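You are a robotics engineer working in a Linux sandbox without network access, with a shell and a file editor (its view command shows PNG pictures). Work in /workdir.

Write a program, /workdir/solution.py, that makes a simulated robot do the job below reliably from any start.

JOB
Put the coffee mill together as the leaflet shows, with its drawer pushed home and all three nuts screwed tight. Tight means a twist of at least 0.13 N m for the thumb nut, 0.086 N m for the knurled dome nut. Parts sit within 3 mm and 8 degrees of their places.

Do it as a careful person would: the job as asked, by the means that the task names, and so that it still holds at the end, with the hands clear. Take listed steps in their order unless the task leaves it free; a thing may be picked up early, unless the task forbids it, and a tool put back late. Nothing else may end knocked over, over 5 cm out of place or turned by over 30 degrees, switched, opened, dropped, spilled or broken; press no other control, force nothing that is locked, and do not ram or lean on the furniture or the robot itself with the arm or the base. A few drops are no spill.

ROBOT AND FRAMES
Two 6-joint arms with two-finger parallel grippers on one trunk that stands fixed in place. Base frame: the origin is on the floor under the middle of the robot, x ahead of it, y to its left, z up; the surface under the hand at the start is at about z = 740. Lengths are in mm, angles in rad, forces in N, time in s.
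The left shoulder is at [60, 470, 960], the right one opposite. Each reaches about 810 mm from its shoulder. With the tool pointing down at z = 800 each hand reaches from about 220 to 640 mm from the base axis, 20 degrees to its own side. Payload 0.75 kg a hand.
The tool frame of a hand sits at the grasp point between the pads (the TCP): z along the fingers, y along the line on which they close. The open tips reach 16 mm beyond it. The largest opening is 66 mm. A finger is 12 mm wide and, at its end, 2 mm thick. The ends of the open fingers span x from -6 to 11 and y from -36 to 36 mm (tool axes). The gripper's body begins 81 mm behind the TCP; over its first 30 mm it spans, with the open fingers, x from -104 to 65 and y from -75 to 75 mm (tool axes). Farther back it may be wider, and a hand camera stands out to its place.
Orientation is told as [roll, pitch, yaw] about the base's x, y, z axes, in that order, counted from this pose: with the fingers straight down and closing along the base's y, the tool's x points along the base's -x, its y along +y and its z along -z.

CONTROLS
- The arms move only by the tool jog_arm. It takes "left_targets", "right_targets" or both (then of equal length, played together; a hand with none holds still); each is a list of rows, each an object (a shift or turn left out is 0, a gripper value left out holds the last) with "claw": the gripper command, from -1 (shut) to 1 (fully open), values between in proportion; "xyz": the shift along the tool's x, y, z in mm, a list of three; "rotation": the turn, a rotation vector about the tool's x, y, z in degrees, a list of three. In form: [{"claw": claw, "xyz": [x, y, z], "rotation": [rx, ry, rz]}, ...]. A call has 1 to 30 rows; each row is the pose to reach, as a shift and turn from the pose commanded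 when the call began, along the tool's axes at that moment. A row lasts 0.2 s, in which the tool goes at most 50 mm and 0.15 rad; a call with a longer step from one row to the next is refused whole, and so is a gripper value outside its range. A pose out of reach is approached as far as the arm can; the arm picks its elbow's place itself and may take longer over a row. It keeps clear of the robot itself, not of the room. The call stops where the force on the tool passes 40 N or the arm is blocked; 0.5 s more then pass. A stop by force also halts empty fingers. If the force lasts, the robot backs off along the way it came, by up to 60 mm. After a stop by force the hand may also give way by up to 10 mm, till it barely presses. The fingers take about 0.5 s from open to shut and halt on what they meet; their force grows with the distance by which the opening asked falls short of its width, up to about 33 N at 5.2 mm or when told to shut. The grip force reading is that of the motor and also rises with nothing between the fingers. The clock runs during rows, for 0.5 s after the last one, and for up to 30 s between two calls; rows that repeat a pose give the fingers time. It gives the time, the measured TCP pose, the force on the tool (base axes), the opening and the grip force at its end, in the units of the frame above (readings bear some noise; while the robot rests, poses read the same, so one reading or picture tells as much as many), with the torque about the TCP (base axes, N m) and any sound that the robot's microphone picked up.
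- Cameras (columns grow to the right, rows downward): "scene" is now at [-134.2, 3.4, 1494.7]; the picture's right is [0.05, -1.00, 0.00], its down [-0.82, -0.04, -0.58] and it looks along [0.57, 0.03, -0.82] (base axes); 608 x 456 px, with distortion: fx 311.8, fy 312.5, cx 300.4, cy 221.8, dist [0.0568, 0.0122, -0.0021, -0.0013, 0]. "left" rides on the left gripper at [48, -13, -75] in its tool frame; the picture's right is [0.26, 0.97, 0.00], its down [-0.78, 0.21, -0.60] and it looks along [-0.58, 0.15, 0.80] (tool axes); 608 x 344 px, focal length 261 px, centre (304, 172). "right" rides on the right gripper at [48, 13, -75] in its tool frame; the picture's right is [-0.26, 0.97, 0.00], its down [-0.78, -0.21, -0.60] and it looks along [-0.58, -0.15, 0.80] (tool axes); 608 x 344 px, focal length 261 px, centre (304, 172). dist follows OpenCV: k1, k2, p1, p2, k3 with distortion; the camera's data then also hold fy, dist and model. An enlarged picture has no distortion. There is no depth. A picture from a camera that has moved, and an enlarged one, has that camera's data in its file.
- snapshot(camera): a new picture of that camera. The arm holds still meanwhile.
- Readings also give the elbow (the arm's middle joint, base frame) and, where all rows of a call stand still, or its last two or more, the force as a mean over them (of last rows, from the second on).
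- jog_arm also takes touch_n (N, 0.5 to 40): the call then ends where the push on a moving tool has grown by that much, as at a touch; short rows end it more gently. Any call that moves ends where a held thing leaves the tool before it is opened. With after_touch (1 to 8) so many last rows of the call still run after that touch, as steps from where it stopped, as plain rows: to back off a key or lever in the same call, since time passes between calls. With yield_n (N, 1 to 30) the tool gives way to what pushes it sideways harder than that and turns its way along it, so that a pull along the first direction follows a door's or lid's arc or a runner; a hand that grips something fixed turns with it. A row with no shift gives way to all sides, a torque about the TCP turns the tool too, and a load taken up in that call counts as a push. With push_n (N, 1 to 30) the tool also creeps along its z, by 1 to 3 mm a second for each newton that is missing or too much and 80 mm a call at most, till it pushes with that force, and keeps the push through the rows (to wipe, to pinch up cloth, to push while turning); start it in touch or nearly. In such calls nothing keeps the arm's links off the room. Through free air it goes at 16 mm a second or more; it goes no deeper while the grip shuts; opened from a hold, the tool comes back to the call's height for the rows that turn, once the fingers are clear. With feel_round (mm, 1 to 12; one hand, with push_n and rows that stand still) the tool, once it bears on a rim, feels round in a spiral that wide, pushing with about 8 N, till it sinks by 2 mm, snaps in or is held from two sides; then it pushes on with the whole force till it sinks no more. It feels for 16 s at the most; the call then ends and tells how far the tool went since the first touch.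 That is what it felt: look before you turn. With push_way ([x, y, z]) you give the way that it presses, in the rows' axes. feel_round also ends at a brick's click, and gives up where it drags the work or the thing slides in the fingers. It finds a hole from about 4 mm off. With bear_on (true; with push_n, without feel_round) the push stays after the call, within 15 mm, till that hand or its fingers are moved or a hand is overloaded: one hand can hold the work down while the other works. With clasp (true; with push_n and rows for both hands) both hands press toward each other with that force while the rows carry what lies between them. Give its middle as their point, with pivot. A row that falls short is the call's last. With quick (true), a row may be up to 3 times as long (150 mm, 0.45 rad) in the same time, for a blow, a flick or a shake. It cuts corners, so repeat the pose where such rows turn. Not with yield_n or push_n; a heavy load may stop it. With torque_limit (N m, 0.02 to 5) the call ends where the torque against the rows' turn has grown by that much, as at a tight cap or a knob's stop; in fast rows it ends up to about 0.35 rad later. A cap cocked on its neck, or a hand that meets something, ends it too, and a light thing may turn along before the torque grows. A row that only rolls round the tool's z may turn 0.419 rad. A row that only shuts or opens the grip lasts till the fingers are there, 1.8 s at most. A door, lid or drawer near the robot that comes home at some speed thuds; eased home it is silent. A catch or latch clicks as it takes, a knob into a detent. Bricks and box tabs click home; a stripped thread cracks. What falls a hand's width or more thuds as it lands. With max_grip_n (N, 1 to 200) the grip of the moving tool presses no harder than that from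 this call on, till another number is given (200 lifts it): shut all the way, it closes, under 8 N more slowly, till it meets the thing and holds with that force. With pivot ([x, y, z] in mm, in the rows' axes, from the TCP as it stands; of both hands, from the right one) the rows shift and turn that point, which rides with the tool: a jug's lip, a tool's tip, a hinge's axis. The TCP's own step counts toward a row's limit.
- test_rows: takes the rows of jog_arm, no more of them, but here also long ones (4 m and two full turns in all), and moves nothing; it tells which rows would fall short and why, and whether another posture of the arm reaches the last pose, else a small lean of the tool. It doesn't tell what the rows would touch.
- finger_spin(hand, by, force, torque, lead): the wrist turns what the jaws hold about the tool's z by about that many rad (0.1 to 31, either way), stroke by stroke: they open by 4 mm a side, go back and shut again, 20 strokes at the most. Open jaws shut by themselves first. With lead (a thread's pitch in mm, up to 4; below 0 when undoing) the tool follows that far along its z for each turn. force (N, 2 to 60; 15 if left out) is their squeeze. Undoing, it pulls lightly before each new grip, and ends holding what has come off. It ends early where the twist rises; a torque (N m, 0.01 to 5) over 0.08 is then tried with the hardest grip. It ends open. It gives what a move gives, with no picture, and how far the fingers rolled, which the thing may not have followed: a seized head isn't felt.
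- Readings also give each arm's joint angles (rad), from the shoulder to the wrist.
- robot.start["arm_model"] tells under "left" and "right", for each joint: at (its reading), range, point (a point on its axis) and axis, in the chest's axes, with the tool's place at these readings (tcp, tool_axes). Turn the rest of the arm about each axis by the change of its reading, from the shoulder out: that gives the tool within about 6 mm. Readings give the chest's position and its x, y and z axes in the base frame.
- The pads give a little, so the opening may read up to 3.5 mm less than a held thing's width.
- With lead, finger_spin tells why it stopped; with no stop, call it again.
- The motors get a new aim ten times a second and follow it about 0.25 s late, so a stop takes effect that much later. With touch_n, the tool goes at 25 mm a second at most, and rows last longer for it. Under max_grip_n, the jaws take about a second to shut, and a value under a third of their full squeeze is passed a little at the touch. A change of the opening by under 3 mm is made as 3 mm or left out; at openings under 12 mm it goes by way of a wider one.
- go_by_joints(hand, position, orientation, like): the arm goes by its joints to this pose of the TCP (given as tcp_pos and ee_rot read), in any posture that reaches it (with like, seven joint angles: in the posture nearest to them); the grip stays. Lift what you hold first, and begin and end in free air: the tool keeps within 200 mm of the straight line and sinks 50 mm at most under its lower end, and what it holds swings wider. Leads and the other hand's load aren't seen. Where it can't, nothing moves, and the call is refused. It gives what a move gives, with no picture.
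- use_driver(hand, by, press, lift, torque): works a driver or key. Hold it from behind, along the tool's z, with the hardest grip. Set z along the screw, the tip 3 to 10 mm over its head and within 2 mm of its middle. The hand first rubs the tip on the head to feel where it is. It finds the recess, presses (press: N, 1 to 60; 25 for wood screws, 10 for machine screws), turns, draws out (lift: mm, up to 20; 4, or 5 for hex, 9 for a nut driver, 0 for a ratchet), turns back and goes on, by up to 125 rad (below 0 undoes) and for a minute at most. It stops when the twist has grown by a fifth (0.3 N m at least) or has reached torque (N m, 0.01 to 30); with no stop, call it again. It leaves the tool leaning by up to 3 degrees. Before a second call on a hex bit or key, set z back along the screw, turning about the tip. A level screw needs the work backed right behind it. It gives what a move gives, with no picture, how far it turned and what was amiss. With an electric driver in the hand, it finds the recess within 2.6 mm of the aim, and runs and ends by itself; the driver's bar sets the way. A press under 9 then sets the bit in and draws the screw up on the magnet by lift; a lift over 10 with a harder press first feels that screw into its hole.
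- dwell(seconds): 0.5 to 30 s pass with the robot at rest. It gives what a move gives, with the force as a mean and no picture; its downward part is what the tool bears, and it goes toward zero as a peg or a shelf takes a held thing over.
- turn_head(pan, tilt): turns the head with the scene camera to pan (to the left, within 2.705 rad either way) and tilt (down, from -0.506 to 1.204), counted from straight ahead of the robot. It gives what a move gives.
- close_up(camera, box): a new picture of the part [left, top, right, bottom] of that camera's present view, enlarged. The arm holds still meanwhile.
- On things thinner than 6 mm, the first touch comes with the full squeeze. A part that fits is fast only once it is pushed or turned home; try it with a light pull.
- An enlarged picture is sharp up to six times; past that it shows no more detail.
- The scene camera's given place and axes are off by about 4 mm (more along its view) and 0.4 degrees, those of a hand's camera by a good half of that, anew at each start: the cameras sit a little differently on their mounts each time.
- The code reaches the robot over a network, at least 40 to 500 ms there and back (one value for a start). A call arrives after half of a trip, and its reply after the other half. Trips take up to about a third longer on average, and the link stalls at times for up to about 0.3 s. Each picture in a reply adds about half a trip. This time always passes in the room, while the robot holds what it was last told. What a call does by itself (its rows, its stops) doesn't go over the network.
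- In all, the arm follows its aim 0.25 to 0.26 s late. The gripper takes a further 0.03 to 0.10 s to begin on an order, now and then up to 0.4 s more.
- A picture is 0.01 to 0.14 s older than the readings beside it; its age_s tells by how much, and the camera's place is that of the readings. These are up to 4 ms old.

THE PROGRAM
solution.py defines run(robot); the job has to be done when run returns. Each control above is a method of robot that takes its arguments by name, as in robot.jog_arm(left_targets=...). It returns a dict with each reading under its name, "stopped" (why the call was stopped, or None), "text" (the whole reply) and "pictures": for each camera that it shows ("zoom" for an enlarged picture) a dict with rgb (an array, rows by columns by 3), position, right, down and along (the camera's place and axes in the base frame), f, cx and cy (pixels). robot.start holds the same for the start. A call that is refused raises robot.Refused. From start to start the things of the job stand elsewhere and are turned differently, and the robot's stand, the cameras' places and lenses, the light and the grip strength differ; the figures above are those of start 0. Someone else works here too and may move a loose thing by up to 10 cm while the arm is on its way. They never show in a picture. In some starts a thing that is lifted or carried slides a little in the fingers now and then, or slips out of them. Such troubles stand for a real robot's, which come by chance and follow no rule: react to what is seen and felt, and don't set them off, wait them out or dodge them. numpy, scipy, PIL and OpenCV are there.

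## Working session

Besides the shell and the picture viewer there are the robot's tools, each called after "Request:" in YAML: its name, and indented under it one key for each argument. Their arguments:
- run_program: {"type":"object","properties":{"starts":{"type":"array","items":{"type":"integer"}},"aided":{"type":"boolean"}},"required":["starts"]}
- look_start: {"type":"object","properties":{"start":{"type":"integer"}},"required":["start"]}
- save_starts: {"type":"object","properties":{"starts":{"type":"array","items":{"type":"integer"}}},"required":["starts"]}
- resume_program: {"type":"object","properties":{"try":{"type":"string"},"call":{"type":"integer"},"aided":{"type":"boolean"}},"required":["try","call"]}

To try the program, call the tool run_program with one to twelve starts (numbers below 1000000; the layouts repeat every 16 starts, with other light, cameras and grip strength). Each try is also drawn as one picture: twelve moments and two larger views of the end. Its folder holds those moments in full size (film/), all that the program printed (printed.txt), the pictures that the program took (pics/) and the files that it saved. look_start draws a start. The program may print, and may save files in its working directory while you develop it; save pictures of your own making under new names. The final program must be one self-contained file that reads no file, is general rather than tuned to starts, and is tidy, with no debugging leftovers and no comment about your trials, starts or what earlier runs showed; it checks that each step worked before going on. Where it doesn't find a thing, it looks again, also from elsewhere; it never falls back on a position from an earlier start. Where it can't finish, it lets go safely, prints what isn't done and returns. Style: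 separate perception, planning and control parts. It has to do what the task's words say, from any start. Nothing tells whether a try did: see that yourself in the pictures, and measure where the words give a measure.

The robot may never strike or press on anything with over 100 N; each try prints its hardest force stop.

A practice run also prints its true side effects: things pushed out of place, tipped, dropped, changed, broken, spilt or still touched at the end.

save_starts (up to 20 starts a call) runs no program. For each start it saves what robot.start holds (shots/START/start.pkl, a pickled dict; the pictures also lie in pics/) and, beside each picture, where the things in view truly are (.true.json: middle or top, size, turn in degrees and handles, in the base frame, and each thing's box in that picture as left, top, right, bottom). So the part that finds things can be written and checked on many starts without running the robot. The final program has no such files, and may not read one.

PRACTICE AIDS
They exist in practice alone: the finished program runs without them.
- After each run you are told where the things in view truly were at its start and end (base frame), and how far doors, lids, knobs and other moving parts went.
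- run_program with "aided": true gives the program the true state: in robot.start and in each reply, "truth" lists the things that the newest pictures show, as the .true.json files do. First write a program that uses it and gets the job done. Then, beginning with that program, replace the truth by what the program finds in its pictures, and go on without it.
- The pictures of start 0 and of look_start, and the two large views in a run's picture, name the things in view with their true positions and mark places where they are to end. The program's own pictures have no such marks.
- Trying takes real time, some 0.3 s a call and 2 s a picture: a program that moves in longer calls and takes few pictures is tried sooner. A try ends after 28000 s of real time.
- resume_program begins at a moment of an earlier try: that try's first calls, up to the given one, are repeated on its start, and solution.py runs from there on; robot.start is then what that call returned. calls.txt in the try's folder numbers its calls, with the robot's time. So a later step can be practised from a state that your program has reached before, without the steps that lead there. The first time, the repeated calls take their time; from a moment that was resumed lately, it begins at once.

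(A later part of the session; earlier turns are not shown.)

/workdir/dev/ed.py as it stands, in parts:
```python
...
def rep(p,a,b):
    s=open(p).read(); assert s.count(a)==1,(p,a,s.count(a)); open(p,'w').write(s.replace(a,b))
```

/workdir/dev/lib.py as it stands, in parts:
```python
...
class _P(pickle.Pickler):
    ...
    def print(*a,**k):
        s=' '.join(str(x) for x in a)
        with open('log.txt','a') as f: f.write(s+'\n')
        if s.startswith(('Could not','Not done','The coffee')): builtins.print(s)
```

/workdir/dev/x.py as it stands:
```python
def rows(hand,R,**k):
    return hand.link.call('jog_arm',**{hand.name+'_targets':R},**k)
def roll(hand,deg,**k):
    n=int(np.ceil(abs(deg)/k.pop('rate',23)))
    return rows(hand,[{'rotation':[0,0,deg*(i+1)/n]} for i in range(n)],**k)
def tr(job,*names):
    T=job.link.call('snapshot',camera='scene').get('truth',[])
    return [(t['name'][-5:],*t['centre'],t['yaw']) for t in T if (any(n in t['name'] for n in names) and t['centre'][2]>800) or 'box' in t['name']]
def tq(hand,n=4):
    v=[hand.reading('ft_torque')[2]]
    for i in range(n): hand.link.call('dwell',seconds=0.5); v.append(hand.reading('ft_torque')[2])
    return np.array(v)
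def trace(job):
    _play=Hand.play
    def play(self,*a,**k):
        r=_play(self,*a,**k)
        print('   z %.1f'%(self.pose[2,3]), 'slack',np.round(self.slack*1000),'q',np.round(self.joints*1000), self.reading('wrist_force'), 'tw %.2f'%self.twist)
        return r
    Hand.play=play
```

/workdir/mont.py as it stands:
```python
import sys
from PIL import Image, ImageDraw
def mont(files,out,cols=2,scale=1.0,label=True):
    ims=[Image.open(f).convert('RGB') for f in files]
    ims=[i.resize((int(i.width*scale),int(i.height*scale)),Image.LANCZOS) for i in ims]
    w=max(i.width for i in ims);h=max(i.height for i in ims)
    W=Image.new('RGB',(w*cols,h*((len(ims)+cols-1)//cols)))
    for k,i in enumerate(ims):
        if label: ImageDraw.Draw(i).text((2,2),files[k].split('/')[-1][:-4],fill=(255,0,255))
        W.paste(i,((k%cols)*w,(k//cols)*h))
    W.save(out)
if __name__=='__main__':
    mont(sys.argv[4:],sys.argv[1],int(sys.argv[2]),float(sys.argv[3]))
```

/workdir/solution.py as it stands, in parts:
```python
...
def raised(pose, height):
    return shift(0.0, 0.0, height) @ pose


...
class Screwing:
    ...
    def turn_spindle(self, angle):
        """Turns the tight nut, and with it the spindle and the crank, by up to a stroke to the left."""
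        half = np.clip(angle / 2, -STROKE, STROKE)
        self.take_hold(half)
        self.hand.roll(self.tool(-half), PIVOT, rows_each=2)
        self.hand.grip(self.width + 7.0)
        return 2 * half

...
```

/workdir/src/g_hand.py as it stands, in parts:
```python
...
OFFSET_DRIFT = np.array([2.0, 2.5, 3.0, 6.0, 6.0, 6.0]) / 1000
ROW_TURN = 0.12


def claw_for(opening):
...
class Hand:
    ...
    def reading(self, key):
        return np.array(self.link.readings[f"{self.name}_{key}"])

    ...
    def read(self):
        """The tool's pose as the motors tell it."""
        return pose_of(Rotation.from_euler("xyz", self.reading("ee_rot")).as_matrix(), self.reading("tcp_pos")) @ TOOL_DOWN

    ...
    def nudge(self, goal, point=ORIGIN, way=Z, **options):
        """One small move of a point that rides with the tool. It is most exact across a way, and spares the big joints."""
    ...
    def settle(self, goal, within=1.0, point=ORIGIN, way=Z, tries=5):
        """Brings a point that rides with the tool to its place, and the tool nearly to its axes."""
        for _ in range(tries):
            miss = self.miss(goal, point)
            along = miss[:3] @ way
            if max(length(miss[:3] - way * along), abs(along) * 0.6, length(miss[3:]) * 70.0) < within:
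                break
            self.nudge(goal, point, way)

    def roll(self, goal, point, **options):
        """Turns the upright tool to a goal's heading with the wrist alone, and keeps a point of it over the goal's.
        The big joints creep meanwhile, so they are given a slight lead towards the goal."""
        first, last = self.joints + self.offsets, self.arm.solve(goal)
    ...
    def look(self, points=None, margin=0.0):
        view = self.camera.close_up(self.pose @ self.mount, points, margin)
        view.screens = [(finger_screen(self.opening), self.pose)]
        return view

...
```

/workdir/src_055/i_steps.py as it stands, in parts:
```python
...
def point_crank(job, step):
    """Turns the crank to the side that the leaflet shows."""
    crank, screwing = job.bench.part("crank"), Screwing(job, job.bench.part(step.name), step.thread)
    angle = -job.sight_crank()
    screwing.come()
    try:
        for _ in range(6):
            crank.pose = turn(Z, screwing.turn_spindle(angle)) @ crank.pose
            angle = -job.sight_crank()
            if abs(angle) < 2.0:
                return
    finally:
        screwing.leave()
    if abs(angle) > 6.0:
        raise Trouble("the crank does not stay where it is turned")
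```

View /workdir/runs/055_start91/film.png

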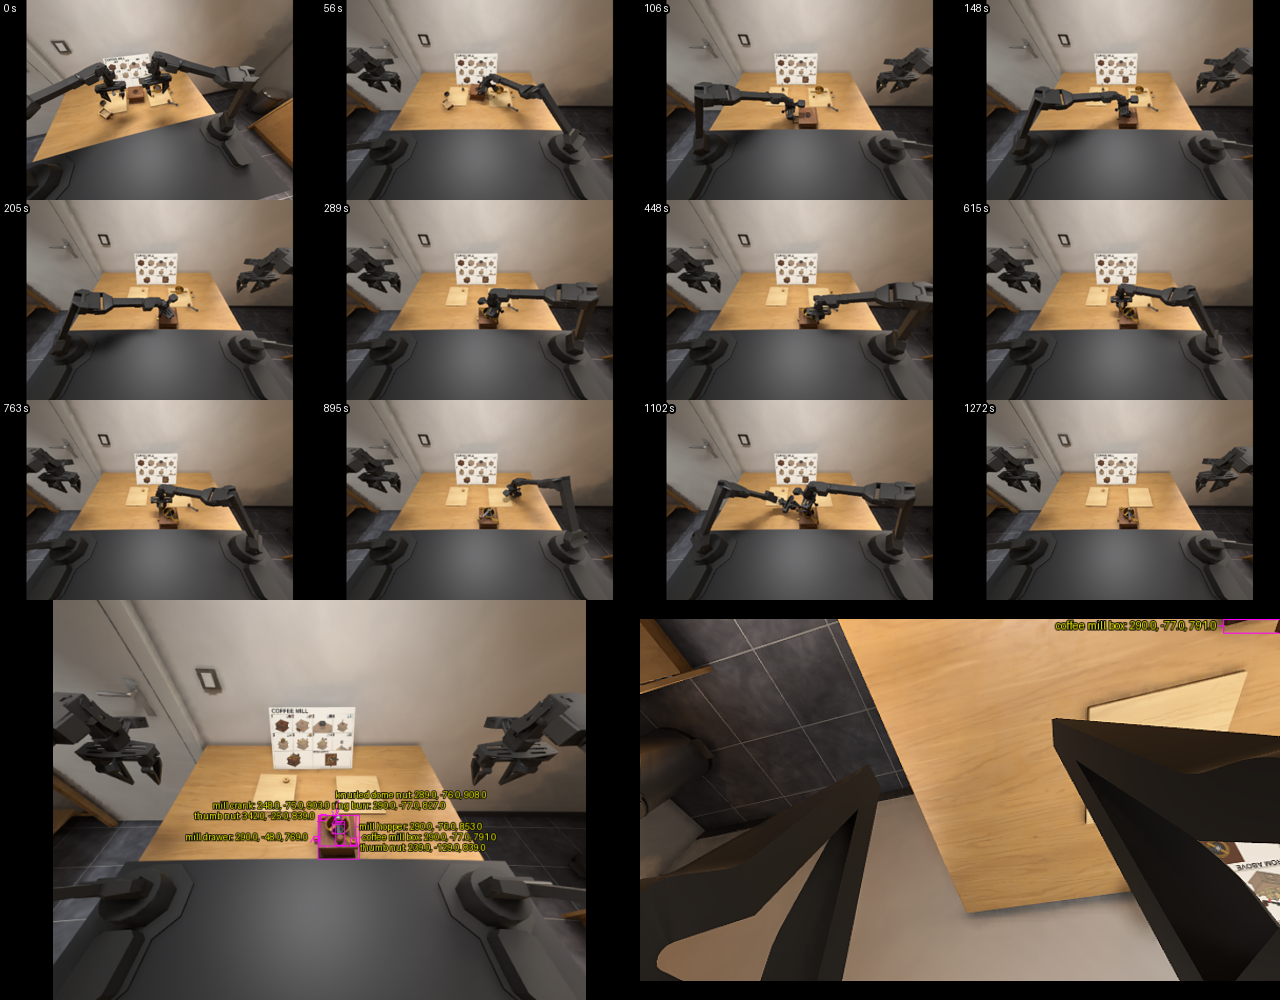

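```bash
cd /workdir && cat > dev/ends.py <<'EOF'
"""python3 dev/ends.py FILE: reads 'truly, at the end' lines and prints each part in the box's frame."""
import re, sys, numpy as np
for line in open(sys.argv[1]):
    start, rest = line.split(":", 1)
    things = [(n.strip(), np.array(eval(m)), float(t)) for n, m, t in re.findall(r"([a-z ]+) middle (\[.*?\]), turned (-?[\d.]+)", rest)]
    _, b, yaw = things[0]
    c, s = np.cos(np.radians(yaw)), np.sin(np.radians(yaw))
    R = np.array([[c, s, 0], [-s, c, 0], [0, 0, 1]])
    want = {"mill drawer": ([0, -29.3, -22], 360, 0), "ring burr": ([0, 0, 36], 60, 0), "burr spindle": ([0, 0, 64], 0, 0), "mill hopper": ([0, 0, 62], 180, 45),
            "mill crank": ([42, 0, 113], 360, 0), "knurled dome nut": ([0, 0, 117], 0, 0)}
    out = []
    for n, m, t in things[1:]:
        p = R @ (m - b)
        if n == "thumb nut":
            w = (np.array([52, 52, 0]) * np.sign(p[0]) + [0, 0, 48], 0, 0)
        elif n in want:
            w = want[n]
        else:
            continue
        a = (t - yaw - w[2] + w[1] / 2) % w[1] - w[1] / 2 if w[1] else 0
        out.append("%s %.1f/%d" % (n.split()[-1][:4], np.linalg.norm(p - w[0]), a))
    print(start, " ".join(out))
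EOF
cat > /tmp/ends55.txt <<'EOF'
85: coffee mill box middle [307.0, -71.0, 791.0], turned 175.0 degrees; mill drawer middle [309.0, -42.0, 769.0], turned 175.0 degrees; ring burr middle [307.0, -71.0, 827.0], turned 175.0 degrees; burr spindle middle [307.0, -71.0, 855.0], turned -82.0 degrees; mill hopper middle [308.0, -71.0, 853.0], turned -140.0 degrees; mill crank middle [266.0, -65.0, 904.0], turned 174.0 degrees; thumb nut middle [251.0, -118.0, 839.0], turned 134.0 degrees; thumb nut middle [364.0, -24.0, 839.0], turned -30.0 degrees; knurled dome nut middle [308.0, -70.0, 908.0], turned 7.0 degrees
86: coffee mill box middle [301.0, -78.0, 791.0], turned -176.0 degrees; mill drawer middle [299.0, -49.0, 769.0], turned -176.0 degrees; ring burr middle [301.0, -78.0, 827.0], turned -56.0 degrees; burr spindle middle [301.0, -78.0, 855.0], turned -74.0 degrees; mill hopper middle [301.0, -77.0, 853.0], turned 49.0 degrees; mill crank middle [258.0, -79.0, 903.0], turned -178.0 degrees; thumb nut middle [349.0, -23.0, 839.0], turned 130.0 degrees; thumb nut middle [252.0, -133.0, 839.0], turned 95.0 degrees; knurled dome nut middle [300.0, -77.0, 908.0], turned -124.0 degrees
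87: coffee mill box middle [289.0, -83.0, 791.0], turned 176.0 degrees; mill drawer middle [290.0, -54.0, 769.0], turned 176.0 degrees; ring burr middle [289.0, -83.0, 827.0], turned -64.0 degrees; burr spindle middle [288.0, -83.0, 855.0], turned -80.0 degrees; mill hopper middle [289.0, -83.0, 853.0], turned -139.0 degrees; mill crank middle [246.0, -80.0, 903.0], turned 176.0 degrees; thumb nut middle [345.0, -35.0, 839.0], turned -173.0 degrees; thumb nut middle [233.0, -131.0, 839.0], turned 70.0 degrees; knurled dome nut middle [288.0, -83.0, 908.0], turned 116.0 degrees
88: coffee mill box middle [310.0, -76.0, 791.0], turned -178.0 degrees; mill drawer middle [310.0, -47.0, 769.0], turned -178.0 degrees; ring burr middle [310.0, -76.0, 827.0], turned -118.0 degrees; burr spindle middle [310.0, -76.0, 855.0], turned -75.0 degrees; mill hopper middle [310.0, -76.0, 853.0], turned 48.0 degrees; mill crank middle [267.0, -77.0, 903.0], turned -179.0 degrees; thumb nut middle [260.0, -130.0, 839.0], turned -82.0 degrees; thumb nut middle [360.0, -22.0, 839.0], turned -169.0 degrees; knurled dome nut middle [309.0, -76.0, 908.0], turned 143.0 degrees
89: coffee mill box middle [307.0, -74.0, 791.0], turned 176.0 degrees; mill drawer middle [308.0, -44.0, 769.0], turned 176.0 degrees; ring burr middle [306.0, -74.0, 827.0], turned -64.0 degrees; burr spindle middle [306.0, -73.0, 855.0], turned -81.0 degrees; mill hopper middle [306.0, -73.0, 853.0], turned -139.0 degrees; mill crank middle [264.0, -69.0, 903.0], turned 175.0 degrees; thumb nut middle [362.0, -25.0, 839.0], turned -118.0 degrees; thumb nut middle [251.0, -122.0, 839.0], turned -75.0 degrees; knurled dome nut middle [305.0, -72.0, 908.0], turned 39.0 degrees
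90: coffee mill box middle [291.0, -72.0, 791.0], turned -177.0 degrees; mill drawer middle [289.0, -42.0, 769.0], turned -177.0 degrees; ring burr middle [291.0, -71.0, 827.0], turned -57.0 degrees; burr spindle middle [290.0, -72.0, 855.0], turned -134.0 degrees; mill hopper middle [290.0, -71.0, 853.0], turned 48.0 degrees; mill crank middle [248.0, -73.0, 903.0], turned -178.0 degrees; thumb nut middle [242.0, -126.0, 839.0], turned -74.0 degrees; thumb nut middle [340.0, -17.0, 839.0], turned 134.0 degrees; knurled dome nut middle [289.0, -72.0, 908.0], turned 75.0 degrees
91: coffee mill box middle [290.0, -77.0, 791.0], turned -180.0 degrees; mill drawer middle [290.0, -48.0, 769.0], turned -179.0 degrees; ring burr middle [290.0, -77.0, 827.0], turned 121.0 degrees; burr spindle middle [290.0, -76.0, 855.0], turned -74.0 degrees; mill hopper middle [290.0, -76.0, 853.0], turned -135.0 degrees; mill crank middle [248.0, -75.0, 903.0], turned 179.0 degrees; thumb nut middle [239.0, -129.0, 839.0], turned -94.0 degrees; thumb nut middle [342.0, -25.0, 839.0], turned -24.0 degrees; knurled dome nut middle [289.0, -76.0, 908.0], turned -92.0 degrees
92: coffee mill box middle [294.0, -79.0, 791.0], turned -177.0 degrees; mill drawer middle [292.0, -50.0, 769.0], turned -177.0 degrees; ring burr middle [294.0, -79.0, 827.0], turned 123.0 degrees; burr spindle middle [294.0, -79.0, 855.0], turned -71.0 degrees; mill hopper middle [294.0, -79.0, 853.0], turned -132.0 degrees; mill crank middle [252.0, -80.0, 904.0], turned -178.0 degrees; thumb nut middle [245.0, -133.0, 839.0], turned -89.0 degrees; thumb nut middle [344.0, -24.0, 839.0], turned 118.0 degrees; knurled dome nut middle [293.0, -79.0, 908.0], turned 153.0 degrees
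93: coffee mill box middle [301.0, -83.0, 791.0], turned -175.0 degrees; mill drawer middle [298.0, -54.0, 769.0], turned -175.0 degrees; ring burr middle [301.0, -82.0, 827.0], turned -54.0 degrees; burr spindle middle [301.0, -82.0, 855.0], turned -72.0 degrees; mill hopper middle [301.0, -82.0, 853.0], turned -129.0 degrees; mill crank middle [259.0, -85.0, 903.0], turned -176.0 degrees; thumb nut middle [254.0, -139.0, 839.0], turned 146.0 degrees; thumb nut middle [348.0, -26.0, 839.0], turned 116.0 degrees; knurled dome nut middle [300.0, -82.0, 908.0], turned 150.0 degrees
94: coffee mill box middle [290.0, -76.0, 791.0], turned 179.0 degrees; mill drawer middle [291.0, -47.0, 769.0], turned 179.0 degrees; ring burr middle [290.0, -76.0, 827.0], turned 59.0 degrees; burr spindle middle [290.0, -75.0, 855.0], turned -78.0 degrees; mill hopper middle [290.0, -75.0, 853.0], turned -136.0 degrees; mill crank middle [247.0, -73.0, 903.0], turned 178.0 degrees; thumb nut middle [238.0, -127.0, 839.0], turned 89.0 degrees; thumb nut middle [343.0, -25.0, 839.0], turned 35.0 degrees; knurled dome nut middle [289.0, -75.0, 908.0], turned -49.0 degrees
95: coffee mill box middle [293.0, -77.0, 791.0], turned -174.0 degrees; mill drawer middle [289.0, -48.0, 769.0], turned -174.0 degrees; ring burr middle [292.0, -77.0, 827.0], turned -114.0 degrees; burr spindle middle [292.0, -76.0, 855.0], turned -70.0 degrees; mill hopper middle [292.0, -76.0, 853.0], turned -129.0 degrees; mill crank middle [249.0, -80.0, 903.0], turned -175.0 degrees; thumb nut middle [246.0, -134.0, 839.0], turned -31.0 degrees; thumb nut middle [339.0, -20.0, 839.0], turned 46.0 degrees; knurled dome nut middle [291.0, -76.0, 908.0], turned 75.0 degrees
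96: coffee mill box middle [307.0, -79.0, 791.0], turned 179.0 degrees; mill drawer middle [308.0, -50.0, 769.0], turned 179.0 degrees; ring burr middle [307.0, -79.0, 827.0], turned -61.0 degrees; burr spindle middle [306.0, -78.0, 855.0], turned -137.0 degrees; mill hopper middle [307.0, -78.0, 853.0], turned 44.0 degrees; mill crank middle [264.0, -77.0, 904.0], turned 178.0 degrees; thumb nut middle [360.0, -28.0, 839.0], turned -10.0 degrees; thumb nut middle [254.0, -130.0, 839.0], turned 110.0 degrees; knurled dome nut middle [306.0, -78.0, 908.0], turned 42.0 degrees
EOF
python3 dev/ends.py /tmp/ends55.txt; grep -n STUD_XY src/b_shapes.py | head -2; awk '$2>865 && $2<990' runs/055_start91/calls.txt | tr '\n' ';'; ls runs/055_start91/pics | grep png | tail -75 | tr '\n' ' '
```

```text
85 draw 0.6/0 burr 0.0/0 spin 0.0/0 hopp 1.0/0 cran 2.5/-1 nut 0.4/0 nut 0.7/0 nut 1.4/0
86 draw 0.2/0 burr 0.0/0 spin 0.0/0 hopp 1.0/0 cran 2.4/-2 nut 0.6/0 nut 0.9/0 nut 1.4/0
87 draw 1.1/0 burr 0.0/0 spin 1.0/0 hopp 0.0/0 cran 1.5/0 nut 0.6/0 nut 0.6/0 nut 1.0/0
88 draw 1.1/0 burr 0.0/0 spin 0.0/0 hopp 0.0/1 cran 1.5/-1 nut 0.3/0 nut 0.3/0 nut 1.0/0
89 draw 1.3/0 burr 1.0/0 spin 1.4/0 hopp 1.4/0 cran 2.5/-1 nut 0.9/0 nut 0.6/0 nut 2.8/0
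90 draw 0.9/0 burr 1.0/0 spin 1.0/0 hopp 1.4/0 cran 1.9/-1 nut 0.7/0 nut 0.4/0 nut 2.0/0
91 draw 0.3/1 burr 0.0/1 spin 1.0/0 hopp 1.0/0 cran 2.2/-1 nut 1.0/0 nut 0.0/0 nut 1.4/0
92 draw 0.5/0 burr 0.0/0 spin 0.0/0 hopp 0.0/0 cran 1.2/-1 nut 0.7/0 nut 0.9/0 nut 1.0/0
93 draw 0.5/0 burr 1.0/1 spin 1.0/0 hopp 1.0/1 cran 1.9/-1 nut 0.4/0 nut 0.7/0 nut 1.4/0
94 draw 0.6/0 burr 0.0/0 spin 1.0/0 hopp 1.0/0 cran 2.7/-1 nut 0.9/0 nut 0.1/0 nut 1.4/0
95 draw 0.9/0 burr 1.0/0 spin 1.4/0 hopp 1.4/0 cran 2.8/-1 nut 0.7/0 nut 0.3/0 nut 2.2/0
96 draw 0.6/0 burr 0.0/0 spin 1.4/0 hopp 1.0/0 cran 1.6/-1 nut 0.1/0 nut 0.1/0 nut 1.4/0
14:STUD_XY = 52.0
31:                *(stud + [side * STUD_XY, side * STUD_XY, 0] for side in (1, -1)))
550 865.3 s jog_arm;551 865.4 s close_up;552 867.1 s jog_arm;553 868.3 s jog_arm;554 869.5 s jog_arm;555 870.7 s jog_arm;556 872.0 s jog_arm;557 873.2 s jog_arm;558 873.3 s close_up;559 875.0 s jog_arm;560 876.4 s jog_arm;561 877.6 s jog_arm;562 878.9 s jog_arm;563 879.0 s close_up;564 880.4 s jog_arm;565 881.9 s jog_arm;566 882.9 s jog_arm;567 883.0 s close_up;568 888.7 s jog_arm;569 888.8 s close_up;570 890.2 s jog_arm;571 890.3 s close_up;572 891.6 s jog_arm;573 892.9 s jog_arm;574 894.1 s jog_arm;575 895.4 s jog_arm;576 896.6 s jog_arm;577 897.8 s jog_arm;578 899.1 s jog_arm;579 899.9 s jog_arm;580 901.0 s jog_arm;581 902.7 s jog_arm;582 903.7 s jog_arm;583 908.0 s jog_arm;584 908.1 s close_up;585 908.3 s close_up;586 908.5 s close_up;587 908.6 s close_up;588 908.8 s close_up;589 909.0 s close_up;590 912.9 s jog_arm;591 913.0 s close_up;592 919.4 s jog_arm;593 919.5 s close_up;594 920.9 s jog_arm;595 921.0 s close_up;596 922.4 s jog_arm;597 923.6 s jog_arm;598 924.6 s jog_arm;599 926.3 s jog_arm;600 926.4 s close_up;601 931.3 s jog_arm;602 935.5 s jog_arm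;603 935.6 s close_up;604 936.9 s jog_arm;605 937.0 s close_up;606 938.3 s jog_arm;607 939.6 s jog_arm;608 939.7 s close_up;609 941.4 s jog_arm;610 942.6 s jog_arm;611 943.9 s jog_arm;612 945.1 s jog_arm;613 946.3 s jog_arm;614 947.1 s jog_arm;615 947.3 s close_up;616 948.7 s jog_arm;617 950.1 s jog_arm;618 951.1 s jog_arm;619 951.2 s close_up;620 955.5 s jog_arm;621 955.6 s close_up;622 957.3 s jog_arm;623 957.4 s close_up;624 958.9 s jog_arm;625 960.9 s jog_arm;626 963.8 s jog_arm;627 963.9 s close_up;628 965.5 s jog_arm;629 965.6 s close_up;630 966.9 s jog_arm;631 968.1 s jog_arm;632 969.4 s jog_arm;633 970.6 s jog_arm;634 971.8 s jog_arm;635 973.2 s jog_arm;636 974.0 s jog_arm;637 975.2 s jog_arm;638 976.2 s jog_arm;639 980.1 s jog_arm;640 981.5 s jog_arm;641 983.2 s jog_arm;642 984.2 s jog_arm;643 988.4 s jog_arm;644 989.8 s jog_arm;188_zoom.png 192_zoom.png 199_zoom.png 206_zoom.png 210_zoom.png 214_zoom.png 216_zoom.png 222_zoom.png 226_zoom.png 228_zoom.png 231_zoom.png 237_zoom.png 241_zoom.png 244_zoom.png 246_zoom.png 283_zoom.png 320_zoom.png 357_zoom.png 380_zoom.png 394_zoom.png 396_zoom.png 403_zoom.png 406_zoom.png 408_zoom.png 411_zoom.png 421_zoom.png 429_zoom.png 433_zoom.png 435_zoom.png 437_zoom.png 478_zoom.png 514_zoom.png 553_zoom.png 570_zoom.png 588_zoom.png 590_zoom.png 595_zoom.png 597_zoom.png 599_zoom.png 602_zoom.png 609_zoom.png 614_zoom.png 618_zoom.png 620_zoom.png 622_zoom.png 636_zoom.png 637_zoom.png 638_zoom.png 639_zoom.png 640_zoom.png 641_zoom.png 643_zoom.png 645_zoom.png 647_zoom.png 652_zoom.png 655_zoom.png 657_zoom.png 660_zoom.png 668_zoom.png 672_zoom.png 674_zoom.png 676_zoom.png 680_zoom.png 682_zoom.png 721_zoom.png 758_zoom.png 793_zoom.png 821_zoom.png 837_zoom.png 839_zoom.png 841_zoom.png 851_zoom.png 856_zoom.png 862_zoom.png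 863_zoom.png 
```

```bash
cd /workdir && P=runs/055_start91/pics; python3 mont.py /tmp/m91.png 3 0.7 $P/620_zoom.png $P/622_zoom.png $P/643_zoom.png $P/645_zoom.png $P/647_zoom.png $P/638_zoom.png; cat shots/0/pics/*scene.true.json 2>/dev/null | head -c 900; ls shots/0 shots/0/pics
```

```text
{"time_s": 0.0, "things": [{"name": "coffee mill box", "centre": [440.0, 120.0, 791.0], "size": [140.0, 140.0, 103.0], "yaw": -164.0, "tilt": 0, "foot_top_z": [740.0, 843.0], "box": [242, 169, 300, 231]}, {"name": "mill drawer", "centre": [534.0, 431.0, 768.0], "size": [58.0, 114.0, 39.0], "yaw": 68.0, "tilt": 12, "foot_top_z": [740.0, 797.0], "box": [157, 162, 193, 195]}, {"name": "ring burr", "centre": [410.0, 258.0, 759.0], "size": [44.0, 51.0, 24.0], "yaw": 86.0, "tilt": 18, "foot_top_z": [740.0, 778.0], "box": [216, 202, 234, 221]}, {"name": "burr spindle", "centre": [613.0, 280.0, 804.0], "size": [26.0, 25.0, 108.0], "yaw": -93.0, "tilt": 0, "foot_top_z": [750.0, 857.0]}, {"name": "mill hopper", "centre": [613.0, -136.0, 776.0], "size": [169.0, 85.0, 52.0], "yaw": 80.0, "tilt": 0, "foot_top_z": [750.0, 802.0], "box": [329, 150, 380, 176]}, {"name": "mill crank", "centre": [460.0, -shots/0:
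pics
start.pkl

shots/0/pics:
000_left.json
000_left.png
000_left.true.json
000_right.json
000_right.png
000_right.true.json
000_scene.json
000_scene.png
000_scene.true.json
```

View /tmp/m91.png

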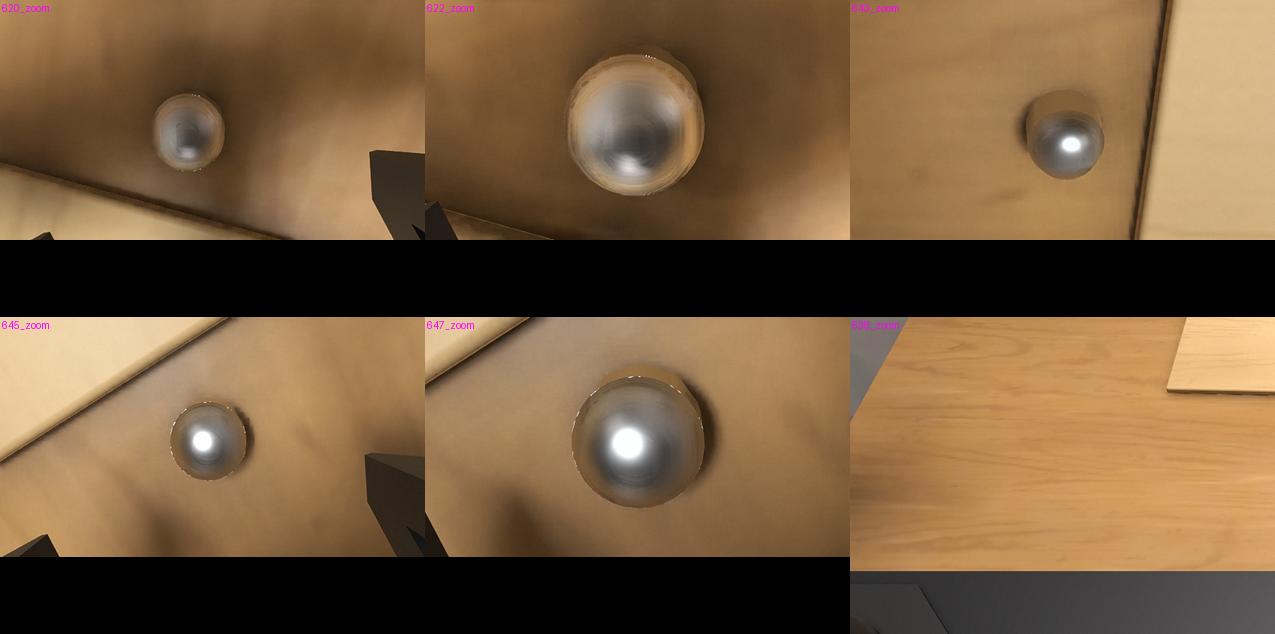

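```bash
cd /workdir && cat dev/noscrew.py; cat dev/lib.py; grep -h "crank at" runs/0[34]*/log.txt | head -60 | awk '{printf "%s ", $3} END {print ""}'; grep -h "  feed" runs/054_start*/log.txt | sed 's/.*\[\(.*\)\]$/\1/' | awk '{print $3}' | python3 -c "
import sys,numpy as np
v=np.array([float(x) for x in sys.stdin.read().split()]); print(len(v), np.percentile(v,[0,1,5,25,50,75,90,95,99,100]))"; grep -h "  opening" runs/054_start*/log.txt | head -30
```

```text
exec(open('/workdir/dev/lib.py').read()); exec(open('/workdir/dev/x.py').read()); quiet()
def run(robot):
    job=Job(robot)
    undone=work(job,[t for t in TASKS if not t[0].startswith(('tighten','turn the'))])
    print("Not done: "+", ".join(undone) if undone else "The coffee mill is laid together")
import json, glob, pickle, sys, time, os
from PIL import Image
for _f in sorted(glob.glob('/workdir/src/*.py')): exec(compile(open(_f).read(),_f,'exec'))
np.set_printoptions(precision=2,suppress=True,linewidth=200)
def load(path):
    path=path[:-4] if path.endswith('.png') else path
    d=json.load(open(path+'.json')); d['rgb']=np.array(Image.open(path+'.png').convert('RGB')); return View(d)
def draw(view,bodies,screens=(),scale=1,gamma=0.7,spacing=3,img=None,col=(0,255,0)):
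    if img is None:
        img=(255*(view.rgb/255.)**gamma).astype(np.uint8); img=cv2.resize(img,None,fx=scale,fy=scale,interpolation=cv2.INTER_CUBIC)
    if bodies:
        o=Outline(view,bodies,screens,spacing=spacing,most=3000)
        for p in o.pixels:
            x,y=np.round((p+.5)*scale-.5).astype(int); img[y:y+(2 if scale>1.6 else 1),x:x+(2 if scale>1.6 else 1)]=col
    return img
def sheet(imgs,out,cols=2):
    h=max(i.shape[0] for i in imgs); w=max(i.shape[1] for i in imgs)
    W=np.zeros((h*((len(imgs)+cols-1)//cols),w*cols,3),np.uint8)
    for k,i in enumerate(imgs): W[(k//cols)*h:(k//cols)*h+i.shape[0],(k%cols)*w:(k%cols)*w+i.shape[1]]=i
    Image.fromarray(W).save(out)
def g6(a,b): return gap(a,b)*np.r_[1,1,1,57.3,57.3,57.3]
def true_pose(t,mesh):
    """pose from a truth item (tilt direction unknown)"""
    T=upright(*t['centre'],t['yaw']); return T@shift(-mesh.middle)
def pack(v): return dict(rgb=v.rgb,f=v.focal,cx=v.centre[0]+.5,cy=v.centre[1]+.5,right=v.pose[:3,0],down=v.pose[:3,1],along=v.pose[:3,2],position=v.pose[:3,3])
_fit_near=fit_near; LOG={'n':0,'link':None,'on':True}
def fit_near(views,shape,expected,cov,reach,screens=(),*a,**k):
    f=_fit_near(views,shape,expected,cov,reach,screens,*a,**k)
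    if LOG['on'] and sys._getframe(1).f_code.co_name!='fit_best' and sys._getframe(2).f_code.co_name!='fit_best':
        LOG['n']+=1; nm=[k.name for k in KINDS.values() if k.mesh is shape[0][0]]; nm=nm[0] if nm else 'other'
        print('  [%d] %s %.2f n%d'%(LOG['n'],nm,f.score,f.count),np.round(g6(expected,f.pose),1))
        os.makedirs('fits',exist_ok=True)
        im=draw(views[0],[(m,expected@p) for m,p in shape],screens,col=(255,0,255),spacing=9)
        Image.fromarray(draw(views[0],[(m,f.pose@p) for m,p in shape],screens,img=im,spacing=4)).save('fits/%03d.png'%LOG['n'])
    return f
_call=Link.call
def _counted(self,name,**k):
    self.count=getattr(self,'count',0)+1
    r=_call(self,name,**k)
    if r.get('truth'): self.truth=r['truth']
    if r.get('stopped'): print('  STOP',self.count,name,r['stopped'])
    for line in r['text'].split('\n'):
        if 'sound' in line or 'heard' in line: print('  SOUND',self.count,line)
    return r
Link.call=_counted
def truth(job,*names):
    T=job.link.call('snapshot',camera='scene').get('truth',[])
    for t in T:
        if any(n in t['name'] for n in names): print('  TRUE',t['name'],t['centre'],t['yaw'],t.get('tilt'),{k:v for k,v in t.items() if k not in('name','centre','yaw','tilt','size','box','foot_top_z')})
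    return T
class _P(pickle.Pickler):
    def persistent_id(s,o):
        if isinstance(o,Link): return 'link'
        for n,v in globals().items():
            if o is v and isinstance(v,(Mesh,type)): return 'g:'+n
        if isinstance(o,Kind): return 'k:'+o.name
        if isinstance(o,Mesh):
            for n,v in BOARDS.items():
                if o is v: return 'b:'+n
def save(job,tag):
    if job.bench: views,job.bench.views,job.bench.plan=job.bench.views,[],None
    with open(tag+'.pkl','wb') as f: _P(f).dump((job.link.count,job))
    job.bench.views=views
    print('== SAVED',tag,'call',job.link.count)
def restore(robot,path):
    link=Link(robot)
    class U(pickle.Unpickler):
        def persistent_load(s,p): return link if p=='link' else {'g':globals(),'k':KINDS,'b':BOARDS}[p[0]][p[2:]]
    link.count,job=U(open(path,'rb')).load(); job.failures=0
    return job
def on_trouble(job):
    T=job.link.call('snapshot',camera='scene').get('truth',[])
    print('  TROUBLE call',job.link.count,'; '.join('%s %s y%s t%s'%(t['name'].split()[-2 if 'nut' in t['name'] else -1],[int(v) for v in t['centre']],t.get('yaw'),t.get('tilt')) for t in T if 'board' not in t['name']))
    if job.bench: save(job,'trouble%d'%job.link.count)
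def on_done(job,name):
    print('DONE',name,'t=%d'%job.link.readings['time_s']); save(job,'t%02d'%[t[0] for t in TASKS].index(name))
import builtins
def quiet():
    global print
    def print(*a,**k):
        s=' '.join(str(x) for x in a)
        with open('log.txt','a') as f: f.write(s+'\n')
        if s.startswith(('Could not','Not done','The coffee')): builtins.print(s)
-94.2 -5.9 -0.5 -92.8 -5.4 -1.4 -92.1 -3.4 -1.2 -101.9 -14.0 -2.0 -0.5 -94.0 -5.1 -0.7 -99.1 -10.1 -1.0 -97.6 -9.0 -0.1 -95.4 -14.6 -3.6 -0.5 -90.3 -2.2 -1.8 -97.0 -7.8 -0.3 -96.8 -8.6 -1.3 -94.2 -7.0 -1.8 -100.2 -11.1 -1.7 -97.3 -9.3 -1.6 -87.8 -1.3 -99.2 -10.8 -1.5 -103.9 -16.6 -0.5 -99.5 -10.3 -0.6 -92.2 -3.5 -1.1 -101.0 -12.9 
1145 [-6.    -4.356 -2.8   -0.2    1.4    2.5    3.5    4.8    7.312 10.   ]
  opening 54.9 [ 0.72 -0.23  0.91  0.24  0.29  0.4 ] 33.0
  opening 43.4 [ 0.12 -0.58 -0.18  0.35  0.07 -0.35] 32.7
  opening 8.8 [-0.04  1.24 -0.99  0.43  0.68 -0.1 ] 33.3
  opening 21.3 [ 0.88  0.26 -0.01 -0.07 -0.21 -0.26] 33.1
  opening 21.3 [ 0.75  0.16 -0.64  0.19  0.46  0.1 ] 32.9
  opening 17.8 [0.96 1.73 1.15 0.01 0.1  0.15] 33.1
  opening 17.5 [-1.53 -0.42 -0.32 -0.36  0.7  -0.14] 33.4
  opening 19.6 [ 0.09  0.06  0.41  0.18 -0.11  0.14] 33.8
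  opening 21.0 [ 0.35 -0.34 -0.94 -0.16 -0.07 -0.09] 32.6
  opening 54.9 [ 0.38  0.39  0.25 -0.01  0.42 -0.29] 33.0
  opening 43.4 [-0.29  0.82 -0.87  0.11  0.32  0.16] 33.4
  opening 8.8 [-1.19  0.2   0.25  0.14 -0.13  0.05] 33.1
  opening 21.3 [-0.02 -0.02 -0.27 -0.04  0.21  0.19] 32.5
  opening 17.7 [ 0.4  -0.07  0.05 -0.35  0.08  0.37] 32.8
  opening 18.7 [-0.05  0.01 -0.53  0.1   0.78 -0.28] 32.6
  opening 19.8 [ 0.02 -0.83 -1.43  0.27  0.14  0.15] 33.0
  opening 20.8 [-0.36 -0.1  -0.85 -0.02  0.05  0.2 ] 32.8
  opening 54.9 [ 0.31 -0.35  0.    0.15  0.18  0.17] 33.6
  opening 43.5 [ 1.66  0.66 -0.93 -0.04 -0.27  0.38] 33.2
  opening 8.7 [ 0.76  0.51 -0.52 -0.11  0.06  0.  ] 32.4
  opening 21.4 [ 0.52  0.36 -0.45  0.16  0.35 -0.2 ] 32.7
  opening 18.8 [ 0.44  0.72  0.42  0.18 -0.06 -0.12] 33.1
  opening 17.7 [-0.31  0.59 -0.37  0.08  0.48  0.34] 33.2
  opening 19.7 [ 0.59 -0.98 -0.74 -0.15 -0.06 -0.09] 33.2
  opening 20.4 [ 0.52  0.21 -0.5   0.03  0.25 -0.04] 32.7
  opening 55.0 [-0.57  0.19 -0.61 -0.02  0.04  0.12] 27.8
  opening 55.0 [ 1.17 -1.81  1.2  -0.28 -0.5  -0.11] 27.6
  opening 43.5 [ 0.46 -0.45 -0.11  0.64  0.39  0.23] 27.7
  opening 8.8 [ 0.72 -0.98  0.88 -0.18 -0.27  0.02] 27.8
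  opening 20.7 [ 0.32  0.74 -0.84  0.02  0.3  -0.08] 27.9
```

```bash
cd /workdir && cat > /tmp/e.py <<'EOF'
exec(open('dev/ed.py').read())
rep('src/g_hand.py', '''        """Brings a point that rides with the tool to its place, and the tool nearly to its axes."""
        for _ in range(tries):
            miss = self.miss(goal, point)
            along = miss[:3] @ way
''', '''        """Brings a point that rides with the tool to its place, and the tool nearly to its axes.
        A hand that bears on something on its way down eases off instead."""
        for _ in range(tries):
            miss = self.miss(goal, point)
            along = miss[:3] @ way
            print("  settle", np.round(miss[:3], 1), self.reading("wrist_force"))  #dev
            if miss[2] < 0.0 and self.reading("wrist_force")[2] > BEARING_N:
                print("  BEARS", self.link.count, self.look() and "")  #dev
                self.nudge(raised(self.pose, 0.7))
                break
''')
rep('src/g_hand.py', '''ROW_TURN = 0.12
''', '''ROW_TURN = 0.12
BEARING_N = 12.0
''')
rep('src/i_steps.py', '''    """Turns the crank to the side that the leaflet shows."""
''', '''    """Turns the crank to the side that the leaflet shows. It trails the fingers a little, so they turn a degree farther."""
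''')
rep('src/i_steps.py', '''screwing.turn_spindle(angle)) @''', '''screwing.turn_spindle(angle + np.sign(angle))) @''')
EOF
python3 /tmp/e.py; sed -n '/def settle/,/def roll/p' src/g_hand.py; cp dev/noscrew.py solution.py; python3 -c "
exec(open('/workdir/solution.py').read())" && echo ok; rm -f log.txt
```

```text
    def settle(self, goal, within=1.0, point=ORIGIN, way=Z, tries=5):
        """Brings a point that rides with the tool to its place, and the tool nearly to its axes.
        A hand that bears on something on its way down eases off instead."""
        for _ in range(tries):
            miss = self.miss(goal, point)
            along = miss[:3] @ way
            print("  settle", np.round(miss[:3], 1), self.reading("wrist_force"))  #dev
            if miss[2] < 0.0 and self.reading("wrist_force")[2] > BEARING_N:
                print("  BEARS", self.link.count, self.look() and "")  #dev
                self.nudge(raised(self.pose, 0.7))
                break
            if max(length(miss[:3] - way * along), abs(along) * 0.6, length(miss[3:]) * 70.0) < within:
                break
            self.nudge(goal, point, way)

    def roll(self, goal, point, **options):
ok
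```

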